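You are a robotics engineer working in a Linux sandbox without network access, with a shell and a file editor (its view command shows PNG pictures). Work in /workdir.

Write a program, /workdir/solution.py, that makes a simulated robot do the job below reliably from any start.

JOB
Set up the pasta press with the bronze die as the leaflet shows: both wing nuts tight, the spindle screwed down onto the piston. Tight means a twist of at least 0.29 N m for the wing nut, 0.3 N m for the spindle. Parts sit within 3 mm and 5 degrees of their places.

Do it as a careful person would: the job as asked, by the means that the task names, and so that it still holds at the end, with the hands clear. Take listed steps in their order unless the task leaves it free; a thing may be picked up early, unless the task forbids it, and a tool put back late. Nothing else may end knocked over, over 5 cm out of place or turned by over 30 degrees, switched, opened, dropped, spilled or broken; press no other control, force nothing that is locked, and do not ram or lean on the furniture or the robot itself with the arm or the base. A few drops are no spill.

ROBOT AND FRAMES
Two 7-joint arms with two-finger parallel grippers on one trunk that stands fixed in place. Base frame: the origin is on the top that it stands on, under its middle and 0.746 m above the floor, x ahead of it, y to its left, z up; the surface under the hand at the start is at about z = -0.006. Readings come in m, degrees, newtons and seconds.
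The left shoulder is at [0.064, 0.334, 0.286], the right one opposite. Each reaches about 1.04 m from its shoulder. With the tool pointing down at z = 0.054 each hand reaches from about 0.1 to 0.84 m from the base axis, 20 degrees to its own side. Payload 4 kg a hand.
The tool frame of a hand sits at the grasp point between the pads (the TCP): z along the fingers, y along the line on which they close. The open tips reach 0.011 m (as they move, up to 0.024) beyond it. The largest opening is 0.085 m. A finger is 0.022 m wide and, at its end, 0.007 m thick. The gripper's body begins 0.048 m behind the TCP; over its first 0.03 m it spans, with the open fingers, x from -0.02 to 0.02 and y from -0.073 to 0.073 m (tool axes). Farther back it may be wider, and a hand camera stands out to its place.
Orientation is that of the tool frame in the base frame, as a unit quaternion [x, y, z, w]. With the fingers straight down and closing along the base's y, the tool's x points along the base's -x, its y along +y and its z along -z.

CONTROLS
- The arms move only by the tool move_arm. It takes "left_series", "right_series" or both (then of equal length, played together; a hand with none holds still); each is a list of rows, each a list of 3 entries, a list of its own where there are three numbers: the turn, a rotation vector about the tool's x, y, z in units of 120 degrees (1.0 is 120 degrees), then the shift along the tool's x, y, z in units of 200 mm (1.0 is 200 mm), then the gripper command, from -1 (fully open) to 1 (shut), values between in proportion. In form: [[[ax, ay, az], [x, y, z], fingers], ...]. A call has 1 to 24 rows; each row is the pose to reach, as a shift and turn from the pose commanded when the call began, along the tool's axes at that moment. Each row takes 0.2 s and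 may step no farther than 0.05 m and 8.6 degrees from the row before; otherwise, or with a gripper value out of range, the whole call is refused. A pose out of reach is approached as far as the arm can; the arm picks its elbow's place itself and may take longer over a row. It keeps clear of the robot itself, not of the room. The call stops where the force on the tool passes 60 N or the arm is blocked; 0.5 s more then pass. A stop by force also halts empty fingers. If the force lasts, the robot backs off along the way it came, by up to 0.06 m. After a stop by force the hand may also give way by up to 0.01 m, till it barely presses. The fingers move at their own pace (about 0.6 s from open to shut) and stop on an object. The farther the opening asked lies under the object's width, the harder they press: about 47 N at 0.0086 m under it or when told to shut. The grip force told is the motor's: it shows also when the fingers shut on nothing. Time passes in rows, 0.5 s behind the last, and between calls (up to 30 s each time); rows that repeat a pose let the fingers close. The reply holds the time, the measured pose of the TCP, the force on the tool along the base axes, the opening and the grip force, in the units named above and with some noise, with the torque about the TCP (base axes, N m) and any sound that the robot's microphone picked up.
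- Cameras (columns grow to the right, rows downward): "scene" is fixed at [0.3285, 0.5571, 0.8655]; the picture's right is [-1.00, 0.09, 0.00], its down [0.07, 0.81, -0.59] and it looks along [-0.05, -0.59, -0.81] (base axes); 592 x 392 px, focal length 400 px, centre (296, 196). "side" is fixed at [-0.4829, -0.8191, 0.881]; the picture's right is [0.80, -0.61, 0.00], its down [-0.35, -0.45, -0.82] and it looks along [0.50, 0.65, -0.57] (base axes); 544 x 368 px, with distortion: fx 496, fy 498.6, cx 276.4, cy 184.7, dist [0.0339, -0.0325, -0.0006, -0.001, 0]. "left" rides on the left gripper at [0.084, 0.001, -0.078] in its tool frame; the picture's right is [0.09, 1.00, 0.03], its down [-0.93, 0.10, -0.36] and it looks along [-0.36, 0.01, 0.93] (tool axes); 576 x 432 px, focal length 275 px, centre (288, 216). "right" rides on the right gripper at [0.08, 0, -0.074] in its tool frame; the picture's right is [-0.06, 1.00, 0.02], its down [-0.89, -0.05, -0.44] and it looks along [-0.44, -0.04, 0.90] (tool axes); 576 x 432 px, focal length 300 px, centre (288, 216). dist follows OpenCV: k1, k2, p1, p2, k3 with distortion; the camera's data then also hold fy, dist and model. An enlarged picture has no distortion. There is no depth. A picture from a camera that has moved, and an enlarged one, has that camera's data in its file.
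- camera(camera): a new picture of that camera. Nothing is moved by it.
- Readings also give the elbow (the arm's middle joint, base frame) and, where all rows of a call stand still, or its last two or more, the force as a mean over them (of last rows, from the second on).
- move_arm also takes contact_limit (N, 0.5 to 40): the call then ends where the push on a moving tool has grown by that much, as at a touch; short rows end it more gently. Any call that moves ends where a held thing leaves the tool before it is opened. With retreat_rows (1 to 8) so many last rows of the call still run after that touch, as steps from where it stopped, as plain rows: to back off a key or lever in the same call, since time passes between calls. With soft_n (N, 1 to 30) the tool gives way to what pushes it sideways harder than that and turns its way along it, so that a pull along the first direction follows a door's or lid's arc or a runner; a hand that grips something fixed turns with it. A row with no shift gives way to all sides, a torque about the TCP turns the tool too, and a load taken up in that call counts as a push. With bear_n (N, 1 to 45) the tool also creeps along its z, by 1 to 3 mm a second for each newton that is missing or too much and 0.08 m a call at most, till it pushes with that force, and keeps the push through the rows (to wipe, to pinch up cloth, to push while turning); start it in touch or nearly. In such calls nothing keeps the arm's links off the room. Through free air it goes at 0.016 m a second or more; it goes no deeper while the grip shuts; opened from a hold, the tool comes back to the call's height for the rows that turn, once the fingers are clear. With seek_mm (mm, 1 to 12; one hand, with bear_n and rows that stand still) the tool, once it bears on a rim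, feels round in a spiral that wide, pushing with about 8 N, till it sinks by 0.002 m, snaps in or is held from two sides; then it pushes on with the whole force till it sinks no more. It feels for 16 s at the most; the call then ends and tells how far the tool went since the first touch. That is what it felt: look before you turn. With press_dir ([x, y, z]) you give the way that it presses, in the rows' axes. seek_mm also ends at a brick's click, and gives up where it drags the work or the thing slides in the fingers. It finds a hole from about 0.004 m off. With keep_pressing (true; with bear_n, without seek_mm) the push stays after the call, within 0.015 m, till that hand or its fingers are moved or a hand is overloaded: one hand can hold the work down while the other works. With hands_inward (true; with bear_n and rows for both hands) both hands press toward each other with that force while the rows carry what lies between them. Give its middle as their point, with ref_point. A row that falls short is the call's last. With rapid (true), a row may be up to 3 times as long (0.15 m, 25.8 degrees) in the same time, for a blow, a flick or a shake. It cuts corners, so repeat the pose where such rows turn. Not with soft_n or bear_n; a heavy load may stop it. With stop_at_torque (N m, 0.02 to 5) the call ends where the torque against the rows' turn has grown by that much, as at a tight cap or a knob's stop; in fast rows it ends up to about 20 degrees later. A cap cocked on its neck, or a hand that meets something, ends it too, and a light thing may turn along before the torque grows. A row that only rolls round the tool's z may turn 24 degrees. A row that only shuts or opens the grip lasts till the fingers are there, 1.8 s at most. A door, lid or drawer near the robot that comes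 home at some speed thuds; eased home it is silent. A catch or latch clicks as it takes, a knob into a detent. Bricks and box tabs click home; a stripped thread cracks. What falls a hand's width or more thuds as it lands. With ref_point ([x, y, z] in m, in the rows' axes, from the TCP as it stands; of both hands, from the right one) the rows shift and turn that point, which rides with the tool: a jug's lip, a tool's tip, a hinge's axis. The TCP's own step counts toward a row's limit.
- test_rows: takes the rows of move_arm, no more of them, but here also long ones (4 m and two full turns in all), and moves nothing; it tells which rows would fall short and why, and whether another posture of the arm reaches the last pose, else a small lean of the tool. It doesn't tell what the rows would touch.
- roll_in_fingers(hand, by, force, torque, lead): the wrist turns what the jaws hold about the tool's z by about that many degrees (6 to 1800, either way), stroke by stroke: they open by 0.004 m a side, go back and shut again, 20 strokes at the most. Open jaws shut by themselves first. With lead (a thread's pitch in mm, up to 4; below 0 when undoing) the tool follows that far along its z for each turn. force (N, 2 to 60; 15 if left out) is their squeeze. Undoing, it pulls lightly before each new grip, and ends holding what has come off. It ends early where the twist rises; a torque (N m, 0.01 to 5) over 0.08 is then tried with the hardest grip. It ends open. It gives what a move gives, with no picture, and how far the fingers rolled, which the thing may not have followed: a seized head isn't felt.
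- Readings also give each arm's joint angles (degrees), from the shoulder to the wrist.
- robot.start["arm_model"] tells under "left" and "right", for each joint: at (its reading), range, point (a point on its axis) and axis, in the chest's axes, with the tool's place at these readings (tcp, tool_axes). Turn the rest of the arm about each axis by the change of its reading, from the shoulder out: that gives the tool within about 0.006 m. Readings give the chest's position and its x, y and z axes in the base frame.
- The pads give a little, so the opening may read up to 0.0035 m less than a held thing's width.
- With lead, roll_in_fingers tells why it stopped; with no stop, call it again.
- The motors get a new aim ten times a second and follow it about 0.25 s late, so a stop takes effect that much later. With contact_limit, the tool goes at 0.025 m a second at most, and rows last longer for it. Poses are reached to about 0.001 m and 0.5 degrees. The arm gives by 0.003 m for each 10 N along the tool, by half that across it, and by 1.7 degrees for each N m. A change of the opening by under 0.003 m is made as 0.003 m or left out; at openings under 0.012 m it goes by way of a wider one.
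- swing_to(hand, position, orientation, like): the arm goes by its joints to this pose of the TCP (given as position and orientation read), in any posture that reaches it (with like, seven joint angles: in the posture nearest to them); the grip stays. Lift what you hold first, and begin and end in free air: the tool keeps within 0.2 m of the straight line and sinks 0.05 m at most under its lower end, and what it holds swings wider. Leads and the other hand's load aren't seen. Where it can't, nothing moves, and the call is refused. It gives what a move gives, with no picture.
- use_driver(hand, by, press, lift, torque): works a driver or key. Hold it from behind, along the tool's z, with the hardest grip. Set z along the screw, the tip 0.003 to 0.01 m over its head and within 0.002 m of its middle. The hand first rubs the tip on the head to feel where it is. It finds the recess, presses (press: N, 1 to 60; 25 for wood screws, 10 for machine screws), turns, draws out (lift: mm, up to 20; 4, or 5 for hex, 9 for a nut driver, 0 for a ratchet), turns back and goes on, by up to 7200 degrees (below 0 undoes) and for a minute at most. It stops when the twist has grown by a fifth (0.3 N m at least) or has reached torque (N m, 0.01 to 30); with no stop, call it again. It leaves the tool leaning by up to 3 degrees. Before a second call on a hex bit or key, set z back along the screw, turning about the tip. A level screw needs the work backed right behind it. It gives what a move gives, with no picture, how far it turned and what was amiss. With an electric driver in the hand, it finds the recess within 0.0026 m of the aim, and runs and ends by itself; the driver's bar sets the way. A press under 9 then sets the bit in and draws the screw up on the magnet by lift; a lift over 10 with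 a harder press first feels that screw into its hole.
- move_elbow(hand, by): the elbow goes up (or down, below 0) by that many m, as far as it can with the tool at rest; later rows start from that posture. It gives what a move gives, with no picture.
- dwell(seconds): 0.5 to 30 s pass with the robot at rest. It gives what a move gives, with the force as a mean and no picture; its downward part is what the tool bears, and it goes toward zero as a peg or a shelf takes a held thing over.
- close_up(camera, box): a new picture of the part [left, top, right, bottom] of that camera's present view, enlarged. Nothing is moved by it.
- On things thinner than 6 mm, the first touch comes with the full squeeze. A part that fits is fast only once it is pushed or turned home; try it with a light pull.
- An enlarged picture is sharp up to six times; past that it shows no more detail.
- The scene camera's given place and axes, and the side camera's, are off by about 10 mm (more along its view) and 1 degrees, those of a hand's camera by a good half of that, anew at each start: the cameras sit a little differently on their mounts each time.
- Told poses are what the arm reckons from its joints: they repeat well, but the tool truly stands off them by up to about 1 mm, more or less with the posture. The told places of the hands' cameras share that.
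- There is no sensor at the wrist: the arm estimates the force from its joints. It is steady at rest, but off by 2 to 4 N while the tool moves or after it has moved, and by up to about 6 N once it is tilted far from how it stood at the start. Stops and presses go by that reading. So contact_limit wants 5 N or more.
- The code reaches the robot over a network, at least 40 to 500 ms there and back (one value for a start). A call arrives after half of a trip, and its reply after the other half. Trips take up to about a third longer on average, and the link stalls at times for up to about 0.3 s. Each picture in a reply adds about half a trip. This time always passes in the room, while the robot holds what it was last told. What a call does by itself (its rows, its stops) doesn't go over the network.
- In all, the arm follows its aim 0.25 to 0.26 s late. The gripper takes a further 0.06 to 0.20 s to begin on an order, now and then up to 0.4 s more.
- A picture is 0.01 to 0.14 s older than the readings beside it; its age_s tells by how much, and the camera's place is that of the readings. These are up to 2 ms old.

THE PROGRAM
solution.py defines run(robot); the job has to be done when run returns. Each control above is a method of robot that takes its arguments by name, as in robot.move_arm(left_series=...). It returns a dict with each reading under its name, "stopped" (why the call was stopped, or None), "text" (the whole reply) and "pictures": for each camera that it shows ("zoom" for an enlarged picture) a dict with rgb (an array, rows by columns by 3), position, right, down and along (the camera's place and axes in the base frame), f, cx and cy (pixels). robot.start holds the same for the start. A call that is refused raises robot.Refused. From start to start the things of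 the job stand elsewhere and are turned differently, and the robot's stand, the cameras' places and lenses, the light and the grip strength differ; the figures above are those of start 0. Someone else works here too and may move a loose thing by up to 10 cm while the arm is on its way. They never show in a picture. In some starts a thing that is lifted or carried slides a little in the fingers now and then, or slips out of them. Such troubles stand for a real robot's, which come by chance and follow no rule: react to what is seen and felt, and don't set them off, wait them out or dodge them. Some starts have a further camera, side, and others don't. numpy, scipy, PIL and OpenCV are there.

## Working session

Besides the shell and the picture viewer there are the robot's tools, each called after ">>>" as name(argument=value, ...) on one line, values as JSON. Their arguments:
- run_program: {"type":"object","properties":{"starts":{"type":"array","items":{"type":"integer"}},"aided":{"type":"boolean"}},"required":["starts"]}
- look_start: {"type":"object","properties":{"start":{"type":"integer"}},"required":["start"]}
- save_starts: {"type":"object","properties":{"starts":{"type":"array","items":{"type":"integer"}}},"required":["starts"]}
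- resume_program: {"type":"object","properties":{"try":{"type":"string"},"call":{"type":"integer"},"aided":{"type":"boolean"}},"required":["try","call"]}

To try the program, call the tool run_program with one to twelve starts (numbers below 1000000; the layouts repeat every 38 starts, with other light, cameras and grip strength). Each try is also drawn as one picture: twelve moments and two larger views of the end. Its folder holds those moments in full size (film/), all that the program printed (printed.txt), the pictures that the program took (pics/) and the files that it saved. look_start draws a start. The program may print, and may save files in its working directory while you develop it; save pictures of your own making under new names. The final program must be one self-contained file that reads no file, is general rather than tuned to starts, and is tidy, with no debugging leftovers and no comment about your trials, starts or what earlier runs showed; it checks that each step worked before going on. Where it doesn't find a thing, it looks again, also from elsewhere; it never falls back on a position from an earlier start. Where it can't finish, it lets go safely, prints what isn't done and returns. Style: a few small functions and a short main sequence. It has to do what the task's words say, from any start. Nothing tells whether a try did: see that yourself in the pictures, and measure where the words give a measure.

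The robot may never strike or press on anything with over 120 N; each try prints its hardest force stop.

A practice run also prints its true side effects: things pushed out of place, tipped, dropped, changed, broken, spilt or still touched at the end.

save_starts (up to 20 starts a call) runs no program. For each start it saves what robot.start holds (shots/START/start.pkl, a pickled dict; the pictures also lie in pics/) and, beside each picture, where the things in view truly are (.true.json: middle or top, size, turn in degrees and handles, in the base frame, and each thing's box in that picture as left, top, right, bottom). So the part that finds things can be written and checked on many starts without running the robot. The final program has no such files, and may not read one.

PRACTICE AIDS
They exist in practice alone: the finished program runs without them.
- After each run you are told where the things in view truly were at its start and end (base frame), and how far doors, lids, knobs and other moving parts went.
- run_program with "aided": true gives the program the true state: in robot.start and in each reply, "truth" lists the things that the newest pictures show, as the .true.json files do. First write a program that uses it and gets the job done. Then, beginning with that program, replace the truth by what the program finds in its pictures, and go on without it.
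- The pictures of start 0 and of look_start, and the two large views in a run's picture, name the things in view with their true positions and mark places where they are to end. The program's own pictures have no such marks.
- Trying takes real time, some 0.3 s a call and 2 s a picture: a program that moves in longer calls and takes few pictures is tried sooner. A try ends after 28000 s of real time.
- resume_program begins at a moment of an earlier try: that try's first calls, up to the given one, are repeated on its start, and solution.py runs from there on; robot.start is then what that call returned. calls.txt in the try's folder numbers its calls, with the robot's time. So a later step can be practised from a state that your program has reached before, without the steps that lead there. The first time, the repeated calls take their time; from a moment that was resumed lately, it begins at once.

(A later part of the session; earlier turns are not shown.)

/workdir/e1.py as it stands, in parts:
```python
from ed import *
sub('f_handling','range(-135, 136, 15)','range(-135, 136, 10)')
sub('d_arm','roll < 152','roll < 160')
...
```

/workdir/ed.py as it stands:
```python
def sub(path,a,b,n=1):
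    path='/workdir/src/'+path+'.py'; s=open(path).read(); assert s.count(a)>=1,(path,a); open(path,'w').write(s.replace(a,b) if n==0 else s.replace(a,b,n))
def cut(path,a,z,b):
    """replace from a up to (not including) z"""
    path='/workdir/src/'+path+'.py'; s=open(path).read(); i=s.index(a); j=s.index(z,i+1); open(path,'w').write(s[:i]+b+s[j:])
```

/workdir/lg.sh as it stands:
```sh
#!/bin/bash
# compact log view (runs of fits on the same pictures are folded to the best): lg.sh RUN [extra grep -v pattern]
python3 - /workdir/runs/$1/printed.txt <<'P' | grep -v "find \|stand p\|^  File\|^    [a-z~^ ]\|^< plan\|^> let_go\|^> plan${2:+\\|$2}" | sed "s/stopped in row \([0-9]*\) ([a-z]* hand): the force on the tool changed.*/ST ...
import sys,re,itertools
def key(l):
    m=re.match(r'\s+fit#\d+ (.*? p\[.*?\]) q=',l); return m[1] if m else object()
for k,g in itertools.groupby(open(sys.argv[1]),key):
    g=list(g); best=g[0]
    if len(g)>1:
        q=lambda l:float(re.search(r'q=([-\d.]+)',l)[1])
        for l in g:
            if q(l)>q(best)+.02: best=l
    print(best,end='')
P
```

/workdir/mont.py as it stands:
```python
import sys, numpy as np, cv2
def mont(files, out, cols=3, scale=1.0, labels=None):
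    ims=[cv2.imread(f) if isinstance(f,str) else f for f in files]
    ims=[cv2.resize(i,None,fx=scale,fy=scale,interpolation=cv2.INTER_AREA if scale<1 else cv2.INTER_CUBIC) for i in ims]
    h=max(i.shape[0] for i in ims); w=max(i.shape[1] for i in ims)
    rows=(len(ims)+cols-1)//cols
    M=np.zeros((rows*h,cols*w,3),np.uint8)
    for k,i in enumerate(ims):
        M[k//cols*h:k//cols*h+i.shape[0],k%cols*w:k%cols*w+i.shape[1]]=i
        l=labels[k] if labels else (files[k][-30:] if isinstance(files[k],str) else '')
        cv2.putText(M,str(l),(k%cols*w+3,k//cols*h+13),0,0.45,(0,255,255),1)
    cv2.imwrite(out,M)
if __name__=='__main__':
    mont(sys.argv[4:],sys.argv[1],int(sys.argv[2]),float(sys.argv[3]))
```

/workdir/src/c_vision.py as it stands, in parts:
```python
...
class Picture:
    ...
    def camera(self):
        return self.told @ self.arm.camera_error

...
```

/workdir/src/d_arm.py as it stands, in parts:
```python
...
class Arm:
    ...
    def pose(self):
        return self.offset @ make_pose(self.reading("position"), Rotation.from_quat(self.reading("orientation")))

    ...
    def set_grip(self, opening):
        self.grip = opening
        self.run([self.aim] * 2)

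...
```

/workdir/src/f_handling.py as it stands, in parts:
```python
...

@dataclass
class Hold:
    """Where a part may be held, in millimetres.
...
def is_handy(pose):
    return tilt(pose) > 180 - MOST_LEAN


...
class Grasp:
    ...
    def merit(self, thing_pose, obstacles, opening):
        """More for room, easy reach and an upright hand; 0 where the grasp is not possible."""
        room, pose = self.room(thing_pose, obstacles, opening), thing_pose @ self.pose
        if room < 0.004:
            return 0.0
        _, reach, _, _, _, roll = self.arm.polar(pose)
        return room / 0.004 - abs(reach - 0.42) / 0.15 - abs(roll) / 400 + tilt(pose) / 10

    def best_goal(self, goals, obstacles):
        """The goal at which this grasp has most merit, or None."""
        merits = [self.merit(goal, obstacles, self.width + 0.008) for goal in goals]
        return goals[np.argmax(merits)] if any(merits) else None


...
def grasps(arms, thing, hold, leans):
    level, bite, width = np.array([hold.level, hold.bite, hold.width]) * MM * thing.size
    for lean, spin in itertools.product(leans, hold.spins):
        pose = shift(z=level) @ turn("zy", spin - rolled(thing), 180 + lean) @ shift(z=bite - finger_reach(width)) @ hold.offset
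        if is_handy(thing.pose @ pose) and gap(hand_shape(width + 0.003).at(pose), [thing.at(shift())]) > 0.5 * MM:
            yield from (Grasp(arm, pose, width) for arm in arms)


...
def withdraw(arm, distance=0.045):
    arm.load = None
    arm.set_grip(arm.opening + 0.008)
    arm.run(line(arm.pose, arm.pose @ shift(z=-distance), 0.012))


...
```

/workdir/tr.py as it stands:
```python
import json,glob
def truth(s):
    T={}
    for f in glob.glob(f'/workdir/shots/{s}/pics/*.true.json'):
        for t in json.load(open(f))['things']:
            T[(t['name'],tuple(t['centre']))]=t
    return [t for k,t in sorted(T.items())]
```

```bash
cd /workdir; ls runs/055_start42/pics | tail -8; python3 - <<'E'
import cv2,glob
from mont import mont
fs=sorted(glob.glob('runs/055_start42/pics/*.png'))
l=cv2.imread([f for f in fs if 'left' in f][-1]); s=cv2.imread([f for f in fs if 'scene' in f][-1])
mont([cv2.resize(l,(864,648),interpolation=cv2.INTER_CUBIC),cv2.resize(s,(864,648),interpolation=cv2.INTER_CUBIC)],'v/a.png',2,1,['',''])
E
```

```text
320_scene.json
320_scene.png
321_left.json
321_left.png
323_scene.json
323_scene.png
```

View /workdir/v/a.png

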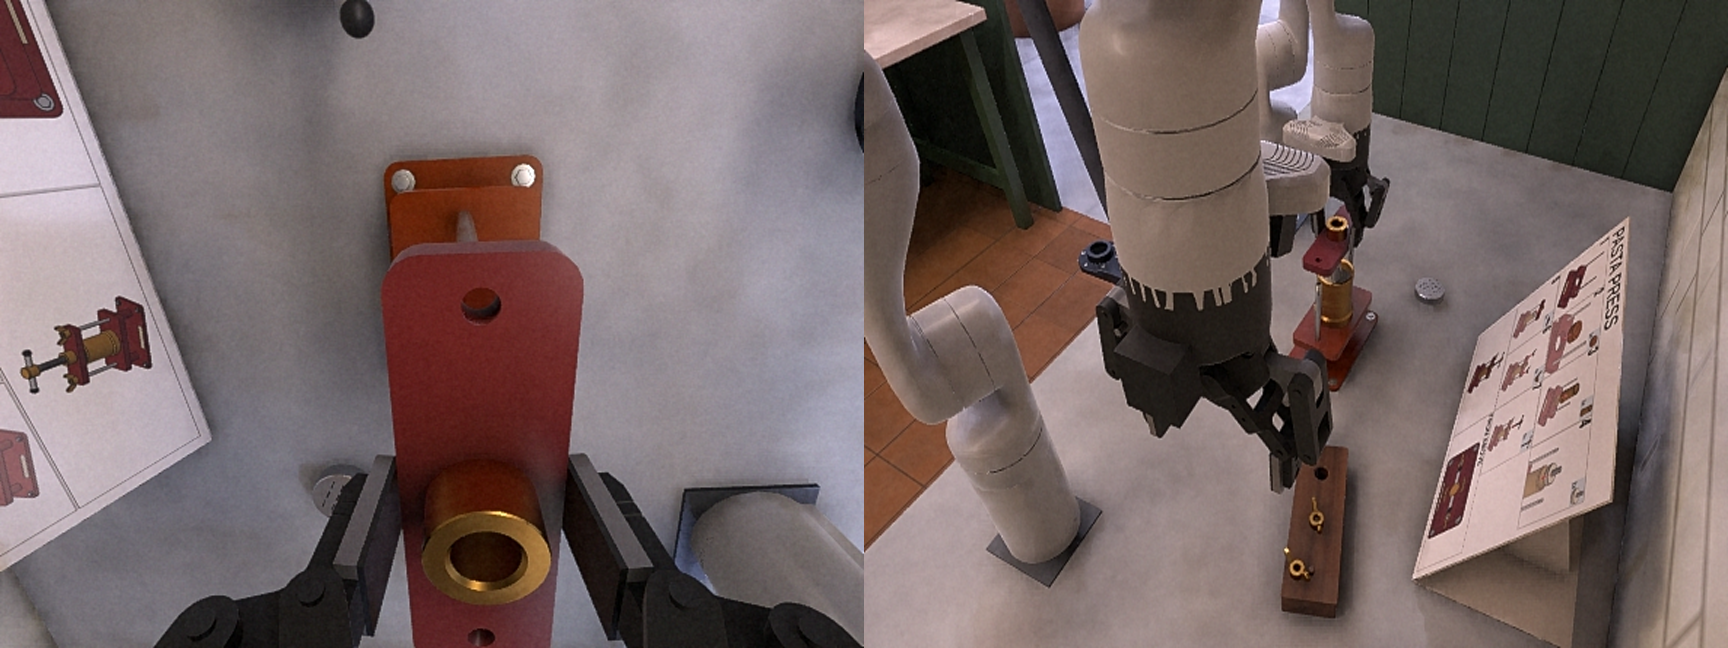

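```bash
cd /workdir && cat > solution.py <<'E'
def show(r):
    print(*[r.get(k) for k in('time','left_position','left_gripper_width','left_grasp_force','left_wrist_force','left_torque','heard','stopped')],[(t['centre'],t['tilt'],t['yaw']) for t in r.get('truth',[]) if t['name'] in('yoke',)])
def run(robot):
    def mv(w,z=0,n=2):
        r=robot.move_arm(left_series=[[[0,0,0],[0,0,-z/200*(k+1)/n],1-2*w/85] for k in range(n)]); r['truth']=robot.camera(camera='left')['truth']; show(r)
    show(robot.start); print(robot.start['text'][:900]); robot.camera(camera='left')
    mv(34.4); mv(52.4); mv(52.4,10,4); mv(52.4,-10,4); mv(34.4); mv(52.4); mv(52.4,10,4)
E
```

```text
(no output)
```

>>> resume_program(try="053_start42", call=281, aided=true)

```text
start 42: the program ran to its end; ended at 390 s after 15 calls; force stops 0; side effects: the hand isn't clear of press yoke; picture: runs/056_start42/film.png
truly, at the start (base frame, m): bronze die middle [0.395, 0.077, 0.004], turned -78.0 degrees; loaded barrel middle [0.28, 0.335, 0.035], turned -153.0 degrees; piston middle [0.073, 0.199, 0.015], turned -35.0 degrees; yoke middle [0.09, -0.14, 0.012], turned 88.0 degrees; wing nut middle [0.383, -0.196, 0.043], turned 125.0 degrees; wing nut middle [0.385, -0.257, 0.043], turned -23.0 degrees; spindle middle [0.334, -0.081, 0.042], turned -64.0 degrees; steel ribbon die middle [0.394, 0.267, 0.004], turned -120.0 degrees; parts block middle [0.38, -0.186, 0.018], turned -72.0 degrees; leaflet middle [0.593, 0.011, 0.123], turned -88.0 degrees
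truly, at the end (base frame, m): loaded barrel middle [0.281, 0.1, 0.092], turned -171.0 degrees; yoke middle [0.281, 0.099, 0.156], turned 87.0 degrees; wing nut middle [0.383, -0.196, 0.043], turned 125.0 degrees; wing nut middle [0.385, -0.257, 0.043], turned -23.0 degrees; spindle middle [0.334, -0.081, 0.042], turned -64.0 degrees; steel ribbon die middle [0.394, 0.267, 0.004], turned -120.0 degrees; leaflet middle [0.593, 0.011, 0.123], turned -88.0 degrees; parts block middle [0.38, -0.186, 0.018], turned -72.0 degrees; flour bag middle [0.613, -0.322, 0.088]; flour bag middle [0.613, -0.461, 0.088]
379.6 [0.2811, 0.0989, 0.1546] 0.0528 0.0 [0.5, 0.3, -2.7] [-0.23, -0.06, 0.19] None None [([0.281, 0.099, 0.147], 0, 87.0)]
time: 379.6
left_position: [0.2811, 0.0989, 0.1546]
left_orientation: [-0.688, 0.726, -0.003, 0.002]
left_wrist_force: [0.5, 0.3, -2.7]
left_mean force: [0.41, 0.21, -2.38]
left_torque: [-0.23, -0.06, 0.19]
left_gripper_width: 0.0528
left_grasp_force: 0.0
left_joint angles: [35.4, 14.9, -13.0, 122.3, 5.3, 42.9, 41.2]
left_elbow: [0.1501, 0.272, 0.6929]
right_position: [0.3804, -0.361, 0.3795]
right_orientation: [0.707, 0.707, 0.0, -0.001]
right_wrist_force: [0.5, 0.9, 0.1]
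right_mean force: [0.47, 0.98, 0.18]
right_torque: [-0.1, -0.07, -0.02]
right_gripper_width: 0.0853
right_grasp_force: 0.1
right_joint angles: [-20.6, 1.7, -15.2, 91.6, 0.3, 87.0, 95.4]
right_elbow: [0.068, -0.3389, 0.7058]
left joints allow a turn about the tool's z of: [210.0, -310.0]
chest position: [0.0001, 0.0001, 0.2858]
chest axes: [[1.0, 0.0, 0.0], [0.0, 1.0, 0.0], [0.0, 0.0, 1.0]]
381.3 [0.2811, 0.099, 0.1555] 0.0444 81.7 [0.5, 0.7, 0.9] [-0.24, 0.1, 0.11] None None [([0.281, 0.099, 0.145], 0, 87.0)]
382.7 [0.2809, 0.099, 0.1545] 0.0528 0.0 [0.5, 0.3, -3.1] [0.0, 0.07, 0.3] None None [([0.281, 0.099, 0.147], 1, 87.0)]
384.2 [0.2809, 0.099, 0.1644] 0.0528 0.0 [0.8, -0.4, -2.8] [0.12, 0.08, 0.04] None None [([0.281, 0.099, 0.157], 1, 87.0)]
385.7 [0.281, 0.0993, 0.1539] 0.0524 0.1 [0.7, -0.3, -2.3] [0.07, 0.02, 0.43] None None [([0.281, 0.099, 0.146], 1, 87.0)]
387.1 [0.2811, 0.099, 0.1556] 0.0444 77.8 [0.3, -0.6, 1.5] [-0.05, 0.09, 0.27] None None [([0.281, 0.099, 0.145], 0, 87.0)]
388.6 [0.281, 0.0991, 0.1547] 0.0528 0.2 [-0.3, -0.6, -2.7] [0.14, -0.1, 0.12] None None [([0.281, 0.099, 0.147], 0, 87.0)]
390.0 [0.281, 0.0991, 0.1646] 0.0528 0.0 [0.1, -1.3, -3.7] [0.08, 0.07, 0.2] None None [([0.281, 0.099, 0.156], 0, 87.0)]
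```

```bash
cd /workdir; cat > solution.py <<'E'
def show(r):
    print(*[r.get(k) for k in('left_position','left_gripper_width','left_wrist_force','heard','stopped')],[(t['centre'][2],t['tilt']) for t in r.get('truth',[]) if t['name'] in('yoke',)])
def run(robot):
    def mv(w,z=0,n=2,ramp=True,say=True):
        r=robot.move_arm(left_series=[[[0,0,0],[0,0,-z/200*((k+1)/n if ramp else 1)],1-2*w/85] for k in range(n)])
        if say: r['truth']=robot.camera(camera='left')['truth']; show(r)
    for sink in (2.6,1.3,0,2.6,1.3,0.7):
        print('sink',sink); mv(34.4); mv(52.4,-sink,ramp=False); mv(52.4,8,4); mv(52.4,-8+sink,4,say=False)
    print('wider'); mv(34.4)
    for w in (52.4,56.4,60.4,64.4,70): mv(w)
E
```

```text
(no output)
```

>>> resume_program(try="053_start42", call=281, aided=true)

```text
start 42: the program ran to its end; ended at 422 s after 54 calls; force stops 0; side effects: the hand isn't clear of press yoke; picture: runs/057_start42/film.png
truly, at the start (base frame, m): bronze die middle [0.395, 0.077, 0.004], turned -78.0 degrees; loaded barrel middle [0.28, 0.335, 0.035], turned -153.0 degrees; piston middle [0.073, 0.199, 0.015], turned -35.0 degrees; yoke middle [0.09, -0.14, 0.012], turned 88.0 degrees; wing nut middle [0.383, -0.196, 0.043], turned 125.0 degrees; wing nut middle [0.385, -0.257, 0.043], turned -23.0 degrees; spindle middle [0.334, -0.081, 0.042], turned -64.0 degrees; steel ribbon die middle [0.394, 0.267, 0.004], turned -120.0 degrees; parts block middle [0.38, -0.186, 0.018], turned -72.0 degrees; leaflet middle [0.593, 0.011, 0.123], turned -88.0 degrees
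truly, at the end (base frame, m): loaded barrel middle [0.281, 0.1, 0.092], turned -171.0 degrees; yoke middle [0.281, 0.099, 0.145], turned 87.0 degrees; wing nut middle [0.383, -0.196, 0.043], turned 125.0 degrees; wing nut middle [0.385, -0.257, 0.043], turned -23.0 degrees; spindle middle [0.334, -0.081, 0.042], turned -64.0 degrees; steel ribbon die middle [0.394, 0.267, 0.004], turned -120.0 degrees; leaflet middle [0.593, 0.011, 0.123], turned -88.0 degrees; parts block middle [0.38, -0.186, 0.018], turned -72.0 degrees; flour bag middle [0.613, -0.322, 0.088]; flour bag middle [0.613, -0.461, 0.088]
sink 2.6
[0.2811, 0.0989, 0.1554] 0.0444 [0.9, 0.8, -0.5] None None [(0.145, 0)]
[0.2812, 0.0991, 0.1532] 0.0532 [1.2, 0.2, -1.2] None None [(0.145, 0)]
[0.2809, 0.0992, 0.1598] 0.0528 [0.9, -1.1, -3.3] None None [(0.152, 0)]
sink 1.3
[0.2809, 0.099, 0.1555] 0.0444 [0.7, -0.1, 0.3] None None [(0.145, 0)]
[0.2807, 0.0989, 0.1531] 0.0528 [0.9, -1.0, -2.9] None None [(0.145, 0)]
[0.2808, 0.0993, 0.1611] 0.0528 [0.5, -1.4, -3.5] None None [(0.153, 0)]
sink 0
[0.2812, 0.0994, 0.1564] 0.0444 [-0.4, -1.7, 1.3] None None [(0.145, 0)]
[0.281, 0.0994, 0.1542] 0.0528 [-0.6, -1.8, -4.0] None None [(0.145, 1)]
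[0.281, 0.0995, 0.1629] 0.0528 [-0.2, -2.0, -4.2] None None [(0.154, 0)]
sink 2.6
[0.2815, 0.0991, 0.1563] 0.0444 [1.2, -1.4, -0.1] None None [(0.145, 0)]
[0.2815, 0.0989, 0.1538] 0.0532 [0.4, -1.8, 1.8] None None [(0.145, 0)]
[0.2807, 0.0992, 0.1598] 0.0528 [-0.3, -1.6, -3.3] None None [(0.151, 0)]
sink 1.3
[0.2813, 0.0988, 0.1562] 0.0444 [-0.1, -0.4, 3.9] None None [(0.145, 0)]
[0.2814, 0.0989, 0.1537] 0.0532 [1.3, -0.3, -1.7] None None [(0.145, 0)]
[0.2808, 0.0993, 0.1616] 0.0528 [0.4, -0.5, -4.4] None None [(0.153, 0)]
sink 0.7
[0.2813, 0.0988, 0.1564] 0.0444 [-0.5, 0.0, -0.2] None None [(0.145, 0)]
[0.281, 0.0991, 0.1539] 0.0528 [-0.7, -0.3, -3.4] None None [(0.145, 0)]
[0.2807, 0.099, 0.162] 0.0528 [-0.5, -0.8, -3.5] None None [(0.153, 0)]
wider
[0.2811, 0.0991, 0.1564] 0.0444 [-0.4, 0.9, 3.5] None None [(0.145, 0)]
[0.281, 0.0992, 0.1545] 0.0528 [-0.2, 0.2, -2.1] None None [(0.145, 0)]
[0.2811, 0.0991, 0.1547] 0.0568 [-0.2, 0.2, -2.1] None None [(0.147, 0)]
[0.281, 0.099, 0.1557] 0.0608 [-0.4, 0.7, 0.2] None None [(0.145, 0)]
[0.2809, 0.099, 0.1556] 0.0648 [-0.4, 0.7, 0.3] None None [(0.145, 0)]
[0.2809, 0.099, 0.1556] 0.0708 [-0.4, 0.7, 0.2] None None [(0.145, 0)]
```

```bash
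cd /workdir; python3 - <<'E'
from ed import *
f='f_handling'
sub(f,'''@dataclass
class Grasp:''','''def release_opening(width):
    """On a wide part the fingertips toe in and keep hold like tongs, unless they are opened far."""
    return min(max(width + 0.008, 2 * width - 0.01), FULLY_OPEN)


@dataclass
class Grasp:''')
sub(f,'self.merit(goal, obstacles, self.width + 0.008)','self.merit(goal, obstacles, release_opening(self.width))')
sub(f,'''    arm.load = None
    arm.set_grip(arm.opening + 0.008)
''','''    arm.set_grip(release_opening(arm.opening) if arm.load else arm.opening + 0.008)
    arm.load = None
''')
E
./lg.sh 053_start52 | grep "^> pick\| cl \|Trouble" | tail -22 | cut -c1-150; cat > solution.py <<'E'
def show(r):
    print(*[r.get(k) for k in('left_position','left_gripper_width','left_grasp_force','left_wrist_force','heard','stopped')],[(t['centre'],t['tilt'],t['size']) for t in r.get('truth',[]) if 'barrel' in t['name']])
def run(robot):
    def mv(w,z=0,n=2):
        r=robot.move_arm(left_series=[[[0,0,0],[0,0,-z/200*(k+1)/n],1-2*w/85] for k in range(n)])
        r['truth']=robot.camera(camera='left')['truth']; show(r)
    show(robot.start); robot.camera(camera='left'); mv(62); mv(85); mv(85,-6); mv(62); mv(85); mv(85,12); mv(62); mv(85); mv(85,40)
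E
```

```text
Trouble: the left arm stopped: stopped in row 5 (left hand): the held thing left the tool; the commanded pose is now the measured one
> pick c208 t357 r372 barrel[108.3 13.3 26.6 y3.4 t90.9] grasp left w72 [4.8 21.9 54.7 y167.6 t130.0]
 c216 t376 l cl [116.9 -40.8 47.9 y-176.2 t135.6] F[1.5, -1.1, 1.8] T[-0.34, 0.21, 0.05] w85.3 g0.1 
Trouble: the fingers missed the barrel
> pick c245 t433 r458 barrel[108.7 13.6 27.4 y3.2 t92.1] grasp left w72 [6.4 21.5 54.7 y163.3 t130.0]
 c253 t451 l cl [116.8 -40.7 48.3 y-176.5 t135.9] F[1.9, -0.9, 1.0] T[-0.2, 0.19, 0.02] w85.3 g0.0 
Trouble: the fingers missed the barrel
> pick c282 t510 r546 barrel[108.7 13.5 26.8 y3.1 t91.6] grasp left w72 [5.8 21.6 54.7 y165.0 t130.0]
 c290 t530 l cl [116.9 -41.3 47.5 y-176.3 t136.1] F[0.6, -1.4, -0.3] T[-0.24, 0.07, -0.16] w85.3 g0.0 
Trouble: the fingers missed the barrel
> pick c319 t590 r638 barrel[108.9 13.4 27.2 y3.0 t92.1] grasp left w72 [6.0 21.6 54.7 y164.4 t130.0]
 c327 t608 l cl [116.5 -41.4 47.5 y-176.4 t135.7] F[1.3, -0.8, 2.0] T[-0.27, 0.06, -0.23] w85.3 g0.1 
Trouble: the fingers missed the barrel
> pick c356 t659 r713 barrel[108.7 13.7 26.9 y3.1 t92.0] grasp left w72 [5.7 21.7 54.7 y165.3 t130.0]
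 c364 t676 l cl [117.6 -41.6 47.7 y-176.2 t135.8] F[1.4, -0.3, 0.9] T[-0.13, 0.11, -0.2] w85.3 g0.0 
Trouble: the fingers missed the barrel
> pick c393 t727 r782 barrel[108.8 13.7 28.2 y3.0 t92.5] grasp left w72 [6.7 21.4 54.7 y162.6 t130.0]
 c401 t744 l cl [117.5 -41.6 47.8 y-176.3 t135.5] F[1.7, -1.7, 1.1] T[-0.17, -0.02, -0.26] w85.3 g0.0 
Trouble: the fingers missed the barrel
> pick c430 t794 r851 barrel[108.9 13.6 28.0 y3.1 t92.5] grasp left w72 [6.6 21.4 54.7 y162.9 t130.0]
 c438 t811 l cl [117.3 -41.6 47.4 y-176.4 t135.8] F[2.1, -0.5, 2.2] T[-0.36, 0.13, -0.01] w85.3 g0.0 
Trouble: the fingers missed the barrel
```

>>> resume_program(try="053_start52", call=216, aided=true)

```text
start 52: the program ran to its end; ended at 395 s after 19 calls; force stops 0; side effects: press barrel was dropped, not set down; picture: runs/058_start52/film.png
truly, at the start (base frame, m): bronze die middle [0.039, 0.154, 0.006], turned 167.0 degrees; loaded barrel middle [0.112, -0.005, 0.035], turned -112.0 degrees; piston middle [0.162, 0.111, 0.016], turned 172.0 degrees; yoke middle [0.169, -0.122, 0.014], turned -70.0 degrees; wing nut middle [0.328, -0.188, 0.042], turned -69.0 degrees; wing nut middle [0.294, -0.263, 0.042], turned -56.0 degrees; spindle middle [0.333, 0.133, 0.01], turned -166.0 degrees; parts block middle [0.323, -0.191, 0.019], turned -116.0 degrees; leaflet middle [0.553, 0.136, 0.132], turned -79.0 degrees; steel ribbon die middle [0.309, 0.253, 0.006], turned -64.0 degrees
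truly, at the end (base frame, m): bronze die middle [0.239, 0.017, 0.054], turned 127.0 degrees; loaded barrel middle [0.109, -0.019, 0.027], turned 178.0 degrees; piston middle [0.162, 0.111, 0.016], turned 172.0 degrees; yoke middle [0.169, -0.122, 0.014], turned -70.0 degrees; wing nut middle [0.328, -0.188, 0.042], turned -69.0 degrees; wing nut middle [0.294, -0.263, 0.042], turned -56.0 degrees; spindle middle [0.333, 0.133, 0.01], turned -166.0 degrees; parts block middle [0.323, -0.191, 0.019], turned -116.0 degrees; steel ribbon die middle [0.309, 0.253, 0.006], turned -64.0 degrees; flour bag middle [0.646, -0.371, 0.105]; flour bag middle [0.679, -0.507, 0.105]
[0.117, -0.0406, 0.0477] 0.0853 0.1 [1.5, -1.1, 1.8] None None [([0.11, -0.022, 0.027], 92, [0.057, 0.057, 0.072])]
[0.117, -0.0408, 0.0479] 0.0623 0.0 [0.7, -1.1, 0.9] None None [([0.11, -0.022, 0.027], 92, [0.057, 0.057, 0.072])]
[0.117, -0.0408, 0.0479] 0.0853 0.0 [0.7, -1.0, 1.0] None None [([0.11, -0.022, 0.027], 92, [0.057, 0.057, 0.072])]
[0.1154, -0.037, 0.044] 0.0853 0.0 [0.1, -1.0, 1.3] None None [([0.11, -0.022, 0.027], 92, [0.057, 0.057, 0.072])]
[0.1157, -0.0379, 0.0439] 0.0623 1.0 [1.1, -2.0, 3.2] None None [([0.109, -0.019, 0.027], 92, [0.057, 0.057, 0.072])]
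[0.1156, -0.0377, 0.0434] 0.0853 0.0 [1.4, -0.9, 1.0] None None [([0.109, -0.019, 0.027], 92, [0.057, 0.057, 0.072])]
[0.1182, -0.0456, 0.0525] 0.0853 0.1 [0.9, -0.3, 0.1] None None [([0.109, -0.019, 0.027], 92, [0.057, 0.057, 0.072])]
[0.1182, -0.0453, 0.0522] 0.0623 0.0 [0.9, -0.4, 0.1] None None [([0.109, -0.019, 0.027], 92, [0.057, 0.057, 0.072])]
[0.1182, -0.0454, 0.0522] 0.0853 0.0 [1.1, -0.3, 0.2] None None [([0.109, -0.019, 0.027], 92, [0.057, 0.057, 0.072])]
[0.1266, -0.0718, 0.0819] 0.0853 0.1 [2.0, -0.9, 1.1] None None [([0.109, -0.019, 0.027], 92, [0.057, 0.057, 0.072])]
```

```bash
cd /workdir && python3 - <<'E'
from ed import *
sub('f_handling','''        if is_handy(thing.pose @ pose) and gap(''','''        square = abs(pose[2, 1] * pose[2, 2]) < 0.01
        if square and is_handy(thing.pose @ pose) and gap(''')
E
python3 - <<'E'
import glob,re
for f in sorted(glob.glob('runs/*/printed.txt')):
    if f<'runs/028': continue
    name=None;z0=None;t0=0;last=''
    for l in open(f):
        if m:=re.match(r'> pick c\d+ t\d+ r\d+\s+(.*?)\[',l): name=m[1]; z0=None
        if z0 is None and (m:=re.match(r"\s+c(\d+) t(\d+) . \{'contact_limit': 8\} \[(\S+) (\S+) (\S+)",l)): c0,t0,x0,y0,z0=map(float,m.groups())
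        if (m:=re.match(r"\s+c(\d+) t(\d+) . \{.*?\} \[(\S+) (\S+) (\S+).*w([\d.]+) g.*row (\d+).*left the tool",l)) and z0:
            c,t,x,y,z,w,r=map(float,m.groups()); print(f[5:17],name.ljust(10),f"dc{c-c0:.0f} dt{t-t0:.0f} row{r:.0f} up{z-z0:.0f} aside{((x-x0)**2+(y-y0)**2)**.5:.0f}",'thud'*('thud' in l))
E
```

```text
028_start1/p bronze die dc4 dt4 row6 up152 aside34 
028_start5/p spindle    dc2 dt3 row5 up40 aside0 
029_start0/p barrel     dc4 dt7 row4 up164 aside1 thud
029_start0/p barrel     dc2 dt4 row5 up39 aside0 
029_start0/p wing nut   dc4 dt10 row22 up151 aside252 thud
029_start1/p yoke       dc2 dt3 row5 up40 aside1 
029_start1/p wing nut   dc5 dt12 row6 up81 aside559 thud
029_start10/ piston     dc4 dt7 row10 up148 aside178 thud
029_start4/p piston     dc2 dt3 row5 up40 aside1 
029_start4/p yoke       dc2 dt3 row5 up40 aside1 
029_start7/p barrel     dc2 dt2 row5 up41 aside1 
030_start12/ spindle    dc4 dt6 row4 up67 aside40 
031_start12/ yoke       dc2 dt3 row5 up40 aside1 
032_start14/ barrel     dc5 dt6 row6 up109 aside70 thud
032_start15/ spindle    dc5 dt10 row16 up210 aside289 thud
032_start17/ yoke       dc5 dt7 row5 up176 aside1 
037_start12/ wing nut   dc5 dt8 row18 up121 aside118 thud
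037_start12/ barrel     dc2 dt3 row5 up40 aside0 
037_start17/ barrel     dc2 dt3 row5 up40 aside0 
037_start17/ barrel     dc5 dt6 row5 up97 aside53 
037_start17/ barrel     dc5 dt6 row7 up85 aside27 
040_start0/p barrel     dc2 dt3 row5 up40 aside0 
040_start0/p yoke       dc5 dt8 row11 up164 aside79 thud
040_start1/p bronze die dc2 dt2 row4 up38 aside0 
040_start1/p bronze die dc2 dt3 row5 up41 aside1 
040_start1/p bronze die dc2 dt3 row5 up40 aside1 
040_start1/p bronze die dc2 dt3 row5 up41 aside1 
041_start41/ bronze die dc5 dt5 row4 up144 aside1 
041_start46/ barrel     dc2 dt3 row5 up41 aside0 
041_start48/ barrel     dc5 dt8 row18 up40 aside277 
041_start53/ barrel     dc5 dt6 row3 up128 aside1 
041_start53/ barrel     dc2 dt3 row5 up41 aside0 
041_start53/ barrel     dc5 dt6 row7 up170 aside76 thud
043_start46/ barrel     dc5 dt5 row4 up150 aside0 
043_start46/ barrel     dc2 dt3 row5 up40 aside1 
043_start46/ yoke       dc2 dt3 row5 up40 aside1 
043_start46/ yoke       dc5 dt5 row6 up186 aside1 thud
043_start47/ bronze die dc5 dt5 row7 up188 aside47 thud
043_start47/ barrel     dc5 dt4 row3 up83 aside23 
043_start48/ bronze die dc7 dt7 row2 up59 aside126 
043_start48/ barrel     dc5 dt7 row8 up197 aside65 thud
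043_start48/ piston     dc2 dt3 row5 up40 aside0 
043_start48/ piston     dc5 dt6 row6 up142 aside81 thud
043_start49/ barrel     dc5 dt7 row4 up140 aside9 thud
043_start49/ barrel     dc5 dt7 row10 up199 aside138 thud
053_start44/ piston     dc5 dt7 row5 up43 aside83 
053_start44/ yoke       dc5 dt11 row6 up156 aside73 thud
053_start44/ wing nut   dc2 dt4 row5 up40 aside0 
053_start46/ barrel     dc5 dt5 row4 up156 aside1 
053_start52/ barrel     dc5 dt7 row5 up166 aside1 thud
```

```bash
cd /workdir; ./lg.sh 053_start44 | awk '/> install.*wing nut/{c++} c>=1&&c<=3' | awk '!/fit#/ || /q=0\.[6-9]|q=0\.5[5-9]/' | head -48 | cut -c1-150; echo; ./lg.sh 053_start47 | awk '/> install.*spindle/{c++} c>=1&&c<=3' | awk '!/fit#/ || /q=0\.[6-9]|q=0\.5[5-9]/ || p; {p=/> pick/}' | head -24 | cut -c1-150
```

```text
> install c443 t829 r832 wing nut 1
> pick c449 t846 r843 wing nut[358.3 -165.5 34.1 y123.2 t0.0] grasp right w3 [10.0 0.0 38.5 y180.0 t180.0]
 fit#501 wing nut p[102] q=0.90 [358.1 -165.7 34.2 y123.4 t0.0] moved [-0.3 -0.1 0.1]
 fit#504 wing nut p[103] q=0.88 [357.9 -165.3 34.4 y123.3 t0.0] moved [-0.1 0.4 0.2]
 c457 t862 r cl [352.1 -156.8 72.6 y-56.7 t179.8] F[-0.8, -0.5, 0.2] T[0.13, -0.14, 0.13] w16.0 g0.0 
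 c459 t866 r {} [352.1 -156.6 113.1 y-56.7 t179.9] F[-0.2, -0.4, -0.8] T[0.23, 0.03, 0.06] w0.0 g28.0 stopped in row 5 (right hand): the held thing le
 SHORT c459 right want [352.2 -156.3 112.9 y-56.7 t179.8] is [352.1 -156.1 113.3 y-56.7 t179.9] q[ 28. 22. -3. 122. 2. 36. -90.] model[ 31. 22. 0. 122
Trouble: the right arm stopped: stopped in row 5 (right hand): the held thing left the tool; the commanded pose is now the measured one
> recover c459 t866 r857 
> put_down c459 t866 r857 [390.0 50.0 -0.0 y-135.0 t0.0]
 c465 t879 r cl [382.0 41.9 27.5 y44.8 t179.8] F[0.0, -0.3, -0.4] T[0.22, 0.06, 0.08] w0.0 g27.7 
< let_go wing nut[389.8 49.7 -10.8 y-135.2 t0.1]
 fit#525 wing nut p[106, 107] q=0.77 [348.1 -212.9 36.8 y64.2 t0.0] moved [0.5 0.1 2.2]
 fit#606 wing nut p[111, 112] q=0.57 [425.5 -87.6 10.9 y-90.8 t98.6] moved [ 7.2 -1.4 2.3]
> install c503 t927 r959 wing nut 1
> pick c507 t967 r966 wing nut[348.1 -212.9 36.8 y64.2 t0.0] grasp right w3 [10.0 0.0 38.5 y180.0 t180.0]
 fit#783 wing nut p[125] q=0.83 [347.1 -213.6 36.9 y64.3 t0.0] moved [-0.9 -0.7 0.1]
 fit#786 wing nut p[126] q=0.81 [347.3 -213.6 36.9 y64.2 t0.0] moved [ 0.2 -0. 0. ]
 c516 t986 r cl [351.8 -205.1 75.9 y-115.6 t179.9] F[0.1, -0.2, 0.7] T[0.09, -0.03, 0.0] w16.0 g0.1 
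 fit#789 wing nut p[127] q=0.83 [347.9 -212.3 76.0 y63.6 t1.6] moved [ 0.3 0.8 -1.1]
> seat c519 t990 r983 [234.4 132.5 155.5 y17.8 t0.0]
 fit#798 wing nut p[128] q=0.83 [233.6 132.2 180.7 y18.0 t0.2] moved [-0.8 0. 0.1]
 fit#807 wing nut p[129] q=0.81 [234.8 132.5 160.7 y17.8 t0.7] moved [ 0.7 0. -0.4]
 c529 t1014 r cl [243.7 135.6 197.3 y-161.5 t178.9] F[0.8, -0.9, -0.6] T[0.16, 0.02, 0.06] w3.9 g33.3 STOP8
 c530 t1020 r {'bear_n': 9, 'stop_at_torque': 0.4} [224.3 130.0 196.5 y11.1 t178.7] F[-1.6, -4.6, 8.1] T[0.14, -0.15, 0.1] w3.9 g33.1 
 c531 t1023 r {'bear_n': 9, 'stop_at_torque': 0.4} [230.5 141.3 196.1 y-67.2 t178.8] F[-1.8, -5.6, 8.3] T[0.04, -0.08, 0.15] w3.9 g33.0 
 c532 t1026 r cl [230.5 141.4 196.2 y-67.2 t178.8] F[-1.1, -3.2, -4.0] T[0.23, -0.08, 0.13] w3.9 g32.9 
< seat True
< let_go wing nut[234.3 132.1 155.7 y112.1 t0.2]
 fit#817 wing nut p[131, 132] q=0.83 [234.1 132.6 155.5 y112.2 t0.3] moved [-0.1 0.4 -0.2]
> run_down c545 t1046 r1039 4
> gauge c545 t1046 r1039 wing nut[234.1 132.6 155.5 y112.2 t0.3]
 fit#826 yoke p[133, 134] q=0.85 [237.5 74.9 134.9 y92.8 t0.5] moved [ 0.2 -0.1 0.1]
 fit#829 wing nut p[133, 134] q=0.84 [234.2 132.4 155.5 y112.5 t0.3] moved [ 0.1 -0.2 -0. ]
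< gauge 0.00837
> wind c558 t1074 r1061 wing nut[234.2 132.4 155.5 y112.5 t0.3] 1438.30325 15 0.40000
 c563 t1089 l cl [234.2 132.5 183.4 y-67.3 t179.9] F[0.2, 1.4, 1.0] T[-0.19, 0.02, -0.09] w29.7 g0.0 
 c565 t1096 l b0.4} [234.1 132.7 183.0 y176.0 t179.8] F[1.4, 0.7, 5.4] T[0.16, 0.33, -0.01] w17.1 g31.5 
 SHORT c566 left want [234.2 132.4 183.6 y176.1 t180.0] is [234.2 132.6 181.6 y175.9 t179.8] q[ 11. 7. -41. 128. 6. 47. 128.] model[ 49. 4. 0. 129. 0.
 c569 t1106 l cl [234.0 132.4 183.1 y-4.4 t179.9] F[0.4, 2.0, -0.1] T[-0.12, 0.07, -0.01] w25.2 g0.0 
 c571 t1114 l b0.4} [234.6 132.5 182.9 y176.3 t180.0] F[1.0, 1.0, 7.4] T[0.1, 0.28, 0.05] w17.1 g35.2 
 SHORT c573 left want [234.6 132.5 212.8 y176.4 t180.0] is [234.5 132.5 210.3 y176.4 t179.9] q[ 16. 3. -34. 124. 2. 54. 133.] model[ 49. 1. 0. 125. 0.
 c575 t1125 l cl [234.2 132.3 181.8 y-3.6 t179.7] F[1.6, 0.7, -0.5] T[0.01, 0.19, 0.07] w25.2 g0.1 
 c577 t1133 l b0.4} [234.3 132.6 181.5 y176.2 t179.7] F[-1.6, 2.6, 5.0] T[-0.17, -0.14, 0.07] w17.1 g35.7 
 c581 t1143 l cl [233.9 132.2 181.7 y-4.0 t179.7] F[0.8, 2.6, 0.9] T[-0.26, 0.13, 0.02] w25.2 g0.1 
 c583 t1150 l b0.4} [234.9 132.6 181.1 y176.4 t179.7] F[3.5, 4.7, 2.4] T[-0.5, 0.02, -0.08] w17.1 g36.0 
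 c587 t1161 l cl [233.9 132.5 180.5 y-3.4 t179.6] F[1.5, 1.7, -1.1] T[-0.19, 0.03, 0.06] w25.2 g0.1 
 c589 t1168 l b0.4} [234.9 132.5 180.1 y176.1 t179.7] F[2.3, 3.5, 2.2] T[-0.31, 0.06, 0.21] w17.1 g36.0 

> install c699 t1159 r1155 spindle
> pick c703 t1159 r1163 spindle[267.3 -353.1 2.2 y-132.0 t85.5] grasp left w14 [0.0 18.0 52.7 y-90.0 t125.0]
 fit#546 spindle p[104] q=0.76 [266.7 -354.1 3.2 y-134.5 t86.0] moved [-0.7 -1. 1. ]
 fit#555 spindle p[105] q=0.78 [266.9 -353.4 2.6 y-134.3 t85.4] moved [ 0.3 0.7 -0.6]
 c713 t1181 l cl [231.2 -317.6 25.1 y135.3 t149.3] F[-0.3, 0.2, 1.6] T[0.14, 0.32, -0.07] w26.0 g0.0 
 fit#564 spindle p[106] q=0.85 [268.4 -352.2 44.7 y-133.5 t86.2] moved [1.2 1.3 1.6]
> put_down c716 t1184 r1181 [420.0 0.0 -4.7 y150.0 t0.0]
 fit#573 spindle p[107] q=0.77 [420.6 1.7 20.1 y149.9 t1.1] moved [1.5 1.3 0.1]
 fit#584 spindle p[108] q=0.81 [417.7 -5.0 1.2 y150.1 t4.2] moved [-0.5 -1.8 0.7]
 c723 t1198 l cl [409.7 -15.6 49.3 y58.8 t128.7] F[-0.8, -3.0, 0.8] T[0.28, 0.14, -0.02] w14.4 g60.3 STOP9
< let_go spindle[417.4 -4.0 -3.3 y150.1 t4.1]
> pick c726 t1201 r1199 spindle[417.4 -4.0 -3.3 y150.1 t4.1] grasp left w24 [-0.0 0.0 90.3 y180.0 t180.0]
 fit#591 spindle p[109] q=0.05 [415.6 2.5 -3.2 y146.8 t4.1] moved [-1.8 6.5 0. ]
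Trouble: the spindle is no longer where it was
> recover c731 t1208 r1205 
 fit#594 spindle p[110, 111] q=0.61 [339.7 107.8 7.6 y79.8 t90.4] moved [-0.1 -1.5 5.4]
> install c745 t1224 r1234 spindle
> pick c749 t1224 r1256 spindle[339.7 107.8 7.6 y79.8 t90.4] grasp left w14 [-2.5 18.6 48.5 y-82.4 t90.0]
 fit#639 spindle p[114] q=0.82 [338.6 104.0 3.8 y81.2 t86.2] moved [-1.1 -3.9 -3.8]
 fit#648 spindle p[115] q=0.81 [338.4 103.9 2.7 y81.3 t85.4] moved [-0.2 -0. -1. ]
 c757 t1258 l cl [384.6 97.4 24.7 y-7.9 t175.5] F[-0.3, -0.7, 0.8] T[0.09, 0.01, -0.12] w26.0 g0.0 
 fit#657 spindle p[116] q=0.84 [337.8 101.4 41.6 y81.7 t84.3] moved [-0.2 -1.8 -1.7]
> put_down c760 t1261 r1270 [138.8 -200.0 2.2 y89.4 t85.5]
 fit#666 spindle p[117] q=0.84 [138.0 -199.3 28.1 y89.0 t85.7] moved [-0.2 0.7 0.4]
```

```bash
cd /workdir && export OMP_NUM_THREADS=1; grep "fit#5[678][0-9] " runs/053_start47/printed.txt | cut -c1-110 | sed -n 5,31p; ./lg.sh 053_start47 | awk '/> install.*spindle/{c++} c>=2&&c<=3' | awk '!/fit#/ || /q=0\.[6-9]|q=0\.5[5-9]/ || p; {p=/> pick/}' | sed -n 9,40p | cut -c1-150; python3 off.py 053_start47 573 584 591 594
```

```text
   fit#564 spindle p[106] q=0.85 [268.4 -352.2 44.7 yaw -133.5 tilt 86.2] moved [1.2 1.3 1.6] s=0.933
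   fit#565 spindle p[106] q=0.80 [267.1 -352.1 37.1 yaw -134.1 tilt 80.2] moved [ 0.4  1.  -2.4] s=0.933
   fit#566 spindle p[106] q=0.84 [268.2 -352.9 46.2 yaw -133.9 tilt 87.5] moved [ 0.8  1.  -0.4] s=0.933
   fit#567 spindle p[106] q=0.48 [268.2 -352.4 45.2 yaw -133.2 tilt 86.5] moved [1.  1.1 2.1] s=0.933
   fit#568 spindle p[106] q=0.49 [268.6 -352.0 44.0 yaw -132.3 tilt 82.0] moved [1.9 1.1 4.4] s=0.933
   fit#569 spindle p[106] q=0.45 [268.1 -353.7 47.9 yaw -134.3 tilt 89.0] moved [0.7 0.2 1.3] s=0.933
   fit#570 spindle p[106] q=0.43 [267.8 -351.9 44.8 yaw -134.4 tilt 86.0] moved [0.6 1.6 1.7] s=0.933
   fit#571 spindle p[106] q=0.34 [266.1 -351.1 37.3 yaw -136.0 tilt 79.6] moved [-0.7  2.  -2.2] s=0.933
   fit#572 spindle p[106] q=0.49 [268.0 -353.2 47.4 yaw -134.3 tilt 88.4] moved [0.5 0.6 0.8] s=0.933
   fit#573 spindle p[107] q=0.77 [420.6 1.7 20.1 yaw 149.9 tilt 1.1] moved [1.5 1.3 0.1] s=0.933
   fit#574 spindle p[107] q=0.79 [422.2 5.4 20.3 yaw 150.1 tilt 4.1] moved [1.2 1.9 0.1] s=0.933
   fit#575 spindle p[107] q=0.76 [416.5 -6.1 20.4 yaw 149.8 tilt 5.7] moved [-0.8 -3.4  0.5] s=0.933
   fit#576 spindle p[107] q=0.38 [420.8 1.9 20.3 yaw 159.0 tilt 1.4] moved [1.7 1.5 0.4] s=0.933
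   fit#577 spindle p[107] q=0.41 [421.1 2.2 19.7 yaw 157.5 tilt 4.8] moved [ 0.2 -1.3 -0.5] s=0.933
   fit#578 spindle p[107] q=0.39 [416.7 -5.8 19.2 yaw 159.2 tilt 5.8] moved [-0.7 -3.1 -0.8] s=0.933
   fit#579 spindle p[107] q=0.38 [420.6 1.5 20.2 yaw 141.0 tilt 1.0] moved [1.4 1.1 0.3] s=0.933
   fit#580 spindle p[107] q=0.40 [419.7 2.1 19.2 yaw 141.1 tilt 5.5] moved [-1.3 -1.4 -1. ] s=0.933
   fit#581 spindle p[107] q=0.40 [416.1 -6.8 18.7 yaw 141.7 tilt 7.1] moved [-1.3 -4.2 -1.3] s=0.933
   fit#582 spindle p[108] q=0.76 [418.9 -2.2 1.0 yaw 150.1 tilt 1.8] moved [-1.1 -2.1  0.3] s=0.933
   fit#583 spindle p[108] q=0.77 [423.5 4.7 1.4 yaw 150.0 tilt 4.6] moved [1.6 1.8 0.1] s=0.933
   fit#584 spindle p[108] q=0.81 [417.7 -5.0 1.2 yaw 150.1 tilt 4.2] moved [-0.5 -1.8  0.7] s=0.933
   fit#585 spindle p[108] q=0.41 [417.8 -1.5 1.3 yaw 159.2 tilt 1.9] moved [-2.3 -1.3  0.5] s=0.933
   fit#586 spindle p[108] q=0.43 [420.9 0.3 0.2 yaw 157.2 tilt 3.8] moved [-0.9 -2.6 -1.1] s=0.933
   fit#587 spindle p[108] q=0.46 [417.7 -5.0 0.7 yaw 158.6 tilt 4.3] moved [-0.6 -1.8  0.1] s=0.933
   fit#588 spindle p[108] q=0.37 [419.0 -2.5 1.3 yaw 140.4 tilt 1.8] moved [-1.1 -2.3  0.5] s=0.933
   fit#589 spindle p[108] q=0.33 [421.4 2.5 0.6 yaw 142.2 tilt 4.5] moved [-0.4 -0.4 -0.7] s=0.933
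 fit#675 spindle p[118] q=0.81 [138.8 -200.9 7.2 y89.7 t85.3] moved [ 0.2 -0.7 0.3]
 c766 t1273 l cl [185.8 -200.7 24.8 y-0.2 t175.9] F[0.9, -0.7, -0.5] T[0.2, 0.44, 0.01] w14.4 g55.4 STOP10
< let_go spindle[138.9 -202.0 2.5 y89.6 t85.0]
 fit#684 spindle p[119, 120] q=0.65 [140.9 -196.4 -1.2 y86.7 t81.6] moved [ 0.7 -2.8 -3.4]
 fit#711 spindle p[119, 120] q=0.57 [215.2 -201.4 79.3 y-91.6 t178.6] moved [1.7 0.1 0. ]
> pick c789 t1313 r1324 spindle[140.9 -196.4 -1.2 y86.7 t81.6] grasp left w14 [-0.3 18.0 52.7 y-89.1 t125.0]
 fit#729 spindle p[123] q=0.84 [138.8 -200.3 0.3 y88.4 t84.1] moved [-2. -3.9 1.5]
Trouble: the spindle is no longer where it was
> recover c796 t1324 r1335 
 SHORT c808 right want [257.9 -209.8 259.2 y170.0 t150.0] is [257.8 -210.2 257.3 y169.8 t150.0] q[ -3. 15. -22. 109. -9. 84. 153.] model[ 15. 14. 0. 1
 fit#738 spindle p[124, 125] q=0.68 [139.2 -200.9 2.3 y89.3 t86.1] moved [-0.6 0.4 0.1]
> install c814 t1349 r1369 spindle
> pick c818 t1364 r1382 spindle[139.2 -200.9 2.3 y89.3 t86.1] grasp left w14 [-2.6 17.8 52.7 y-81.6 t125.0]
 fit#765 spindle p[126] q=0.84 [138.8 -200.8 2.3 y89.1 t85.7] moved [-0.5 0.1 0. ]
 fit#774 spindle p[127] q=0.85 [138.8 -200.5 2.9 y89.0 t85.7] moved [0.1 0.3 0.6]
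 c827 t1381 l cl [190.6 -201.3 25.0 y-0.5 t149.4] F[-0.8, -0.3, 0.6] T[0.12, 0.05, -0.01] w26.4 g0.0 
 fit#783 spindle p[128] q=0.84 [138.9 -202.2 42.8 y89.5 t85.8] moved [ 0.2 -1.5 -0.2]
> put_down c830 t1385 r1400 [200.0 -200.0 -4.7 y66.6 t0.0]
 fit#792 spindle p[129] q=0.80 [199.2 -200.5 19.4 y66.6 t0.8] moved [-0.7 -0.4 0.1]
 fit#801 spindle p[130] q=0.84 [199.7 -200.4 -0.1 y66.5 t0.2] moved [-0. -0.2 -0.4]
 c836 t1396 l cl [183.2 -195.6 49.2 y-15.9 t124.5] F[-1.0, -0.7, 2.8] T[0.3, 0.42, -0.06] w14.4 g54.8 STOP7
< let_go spindle[200.6 -201.2 -4.0 y66.6 t0.5]
> pick c839 t1399 r1418 spindle[200.6 -201.2 -4.0 y66.6 t0.5] grasp left w24 [-0.0 0.0 90.3 y180.0 t180.0]
 fit#810 spindle p[131] q=0.85 [201.3 -200.4 -4.4 y66.7 t0.5] moved [ 0.7 0.8 -0.3]
 fit#813 spindle p[132] q=0.87 [201.2 -200.1 -4.5 y66.7 t0.5] moved [-0.1 0.3 -0.1]
 c847 t1412 l cl [200.9 -200.5 85.8 y-113.0 t179.7] F[-1.0, -1.4, 1.4] T[0.19, -0.07, -0.04] w36.4 g0.1 
 fit#816 spindle p[133] q=0.83 [202.5 -199.2 35.9 y66.5 t0.6] moved [1.2 1.3 0. ]
> seat c850 t1415 r1432 [279.9 11.8 147.4 y-105.7 t0.0]
 fit#825 spindle p[134] q=0.87 [279.9 12.5 172.2 y-105.7 t0.1] moved [0.6 0.5 0. ]
 fit#834 spindle p[135] q=0.87 [279.5 12.7 152.2 y-105.7 t0.2] moved [-0.2 0. 0.4]
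 c859 t1431 l cl [279.3 12.6 235.7 y74.6 t179.4] F[-0.9, -2.1, -1.6] T[0.21, 0.07, -0.05] w24.0 g53.7 STOP9
 c860 t1437 l {'bear_n': 9, 'stop_at_torque': 0.4} [279.1 11.1 233.6 y-112.7 t179.5] F[-2.2, 1.3, 5.3] T[0.37, 0.36, 0.03] w24.0 g53.5 
```

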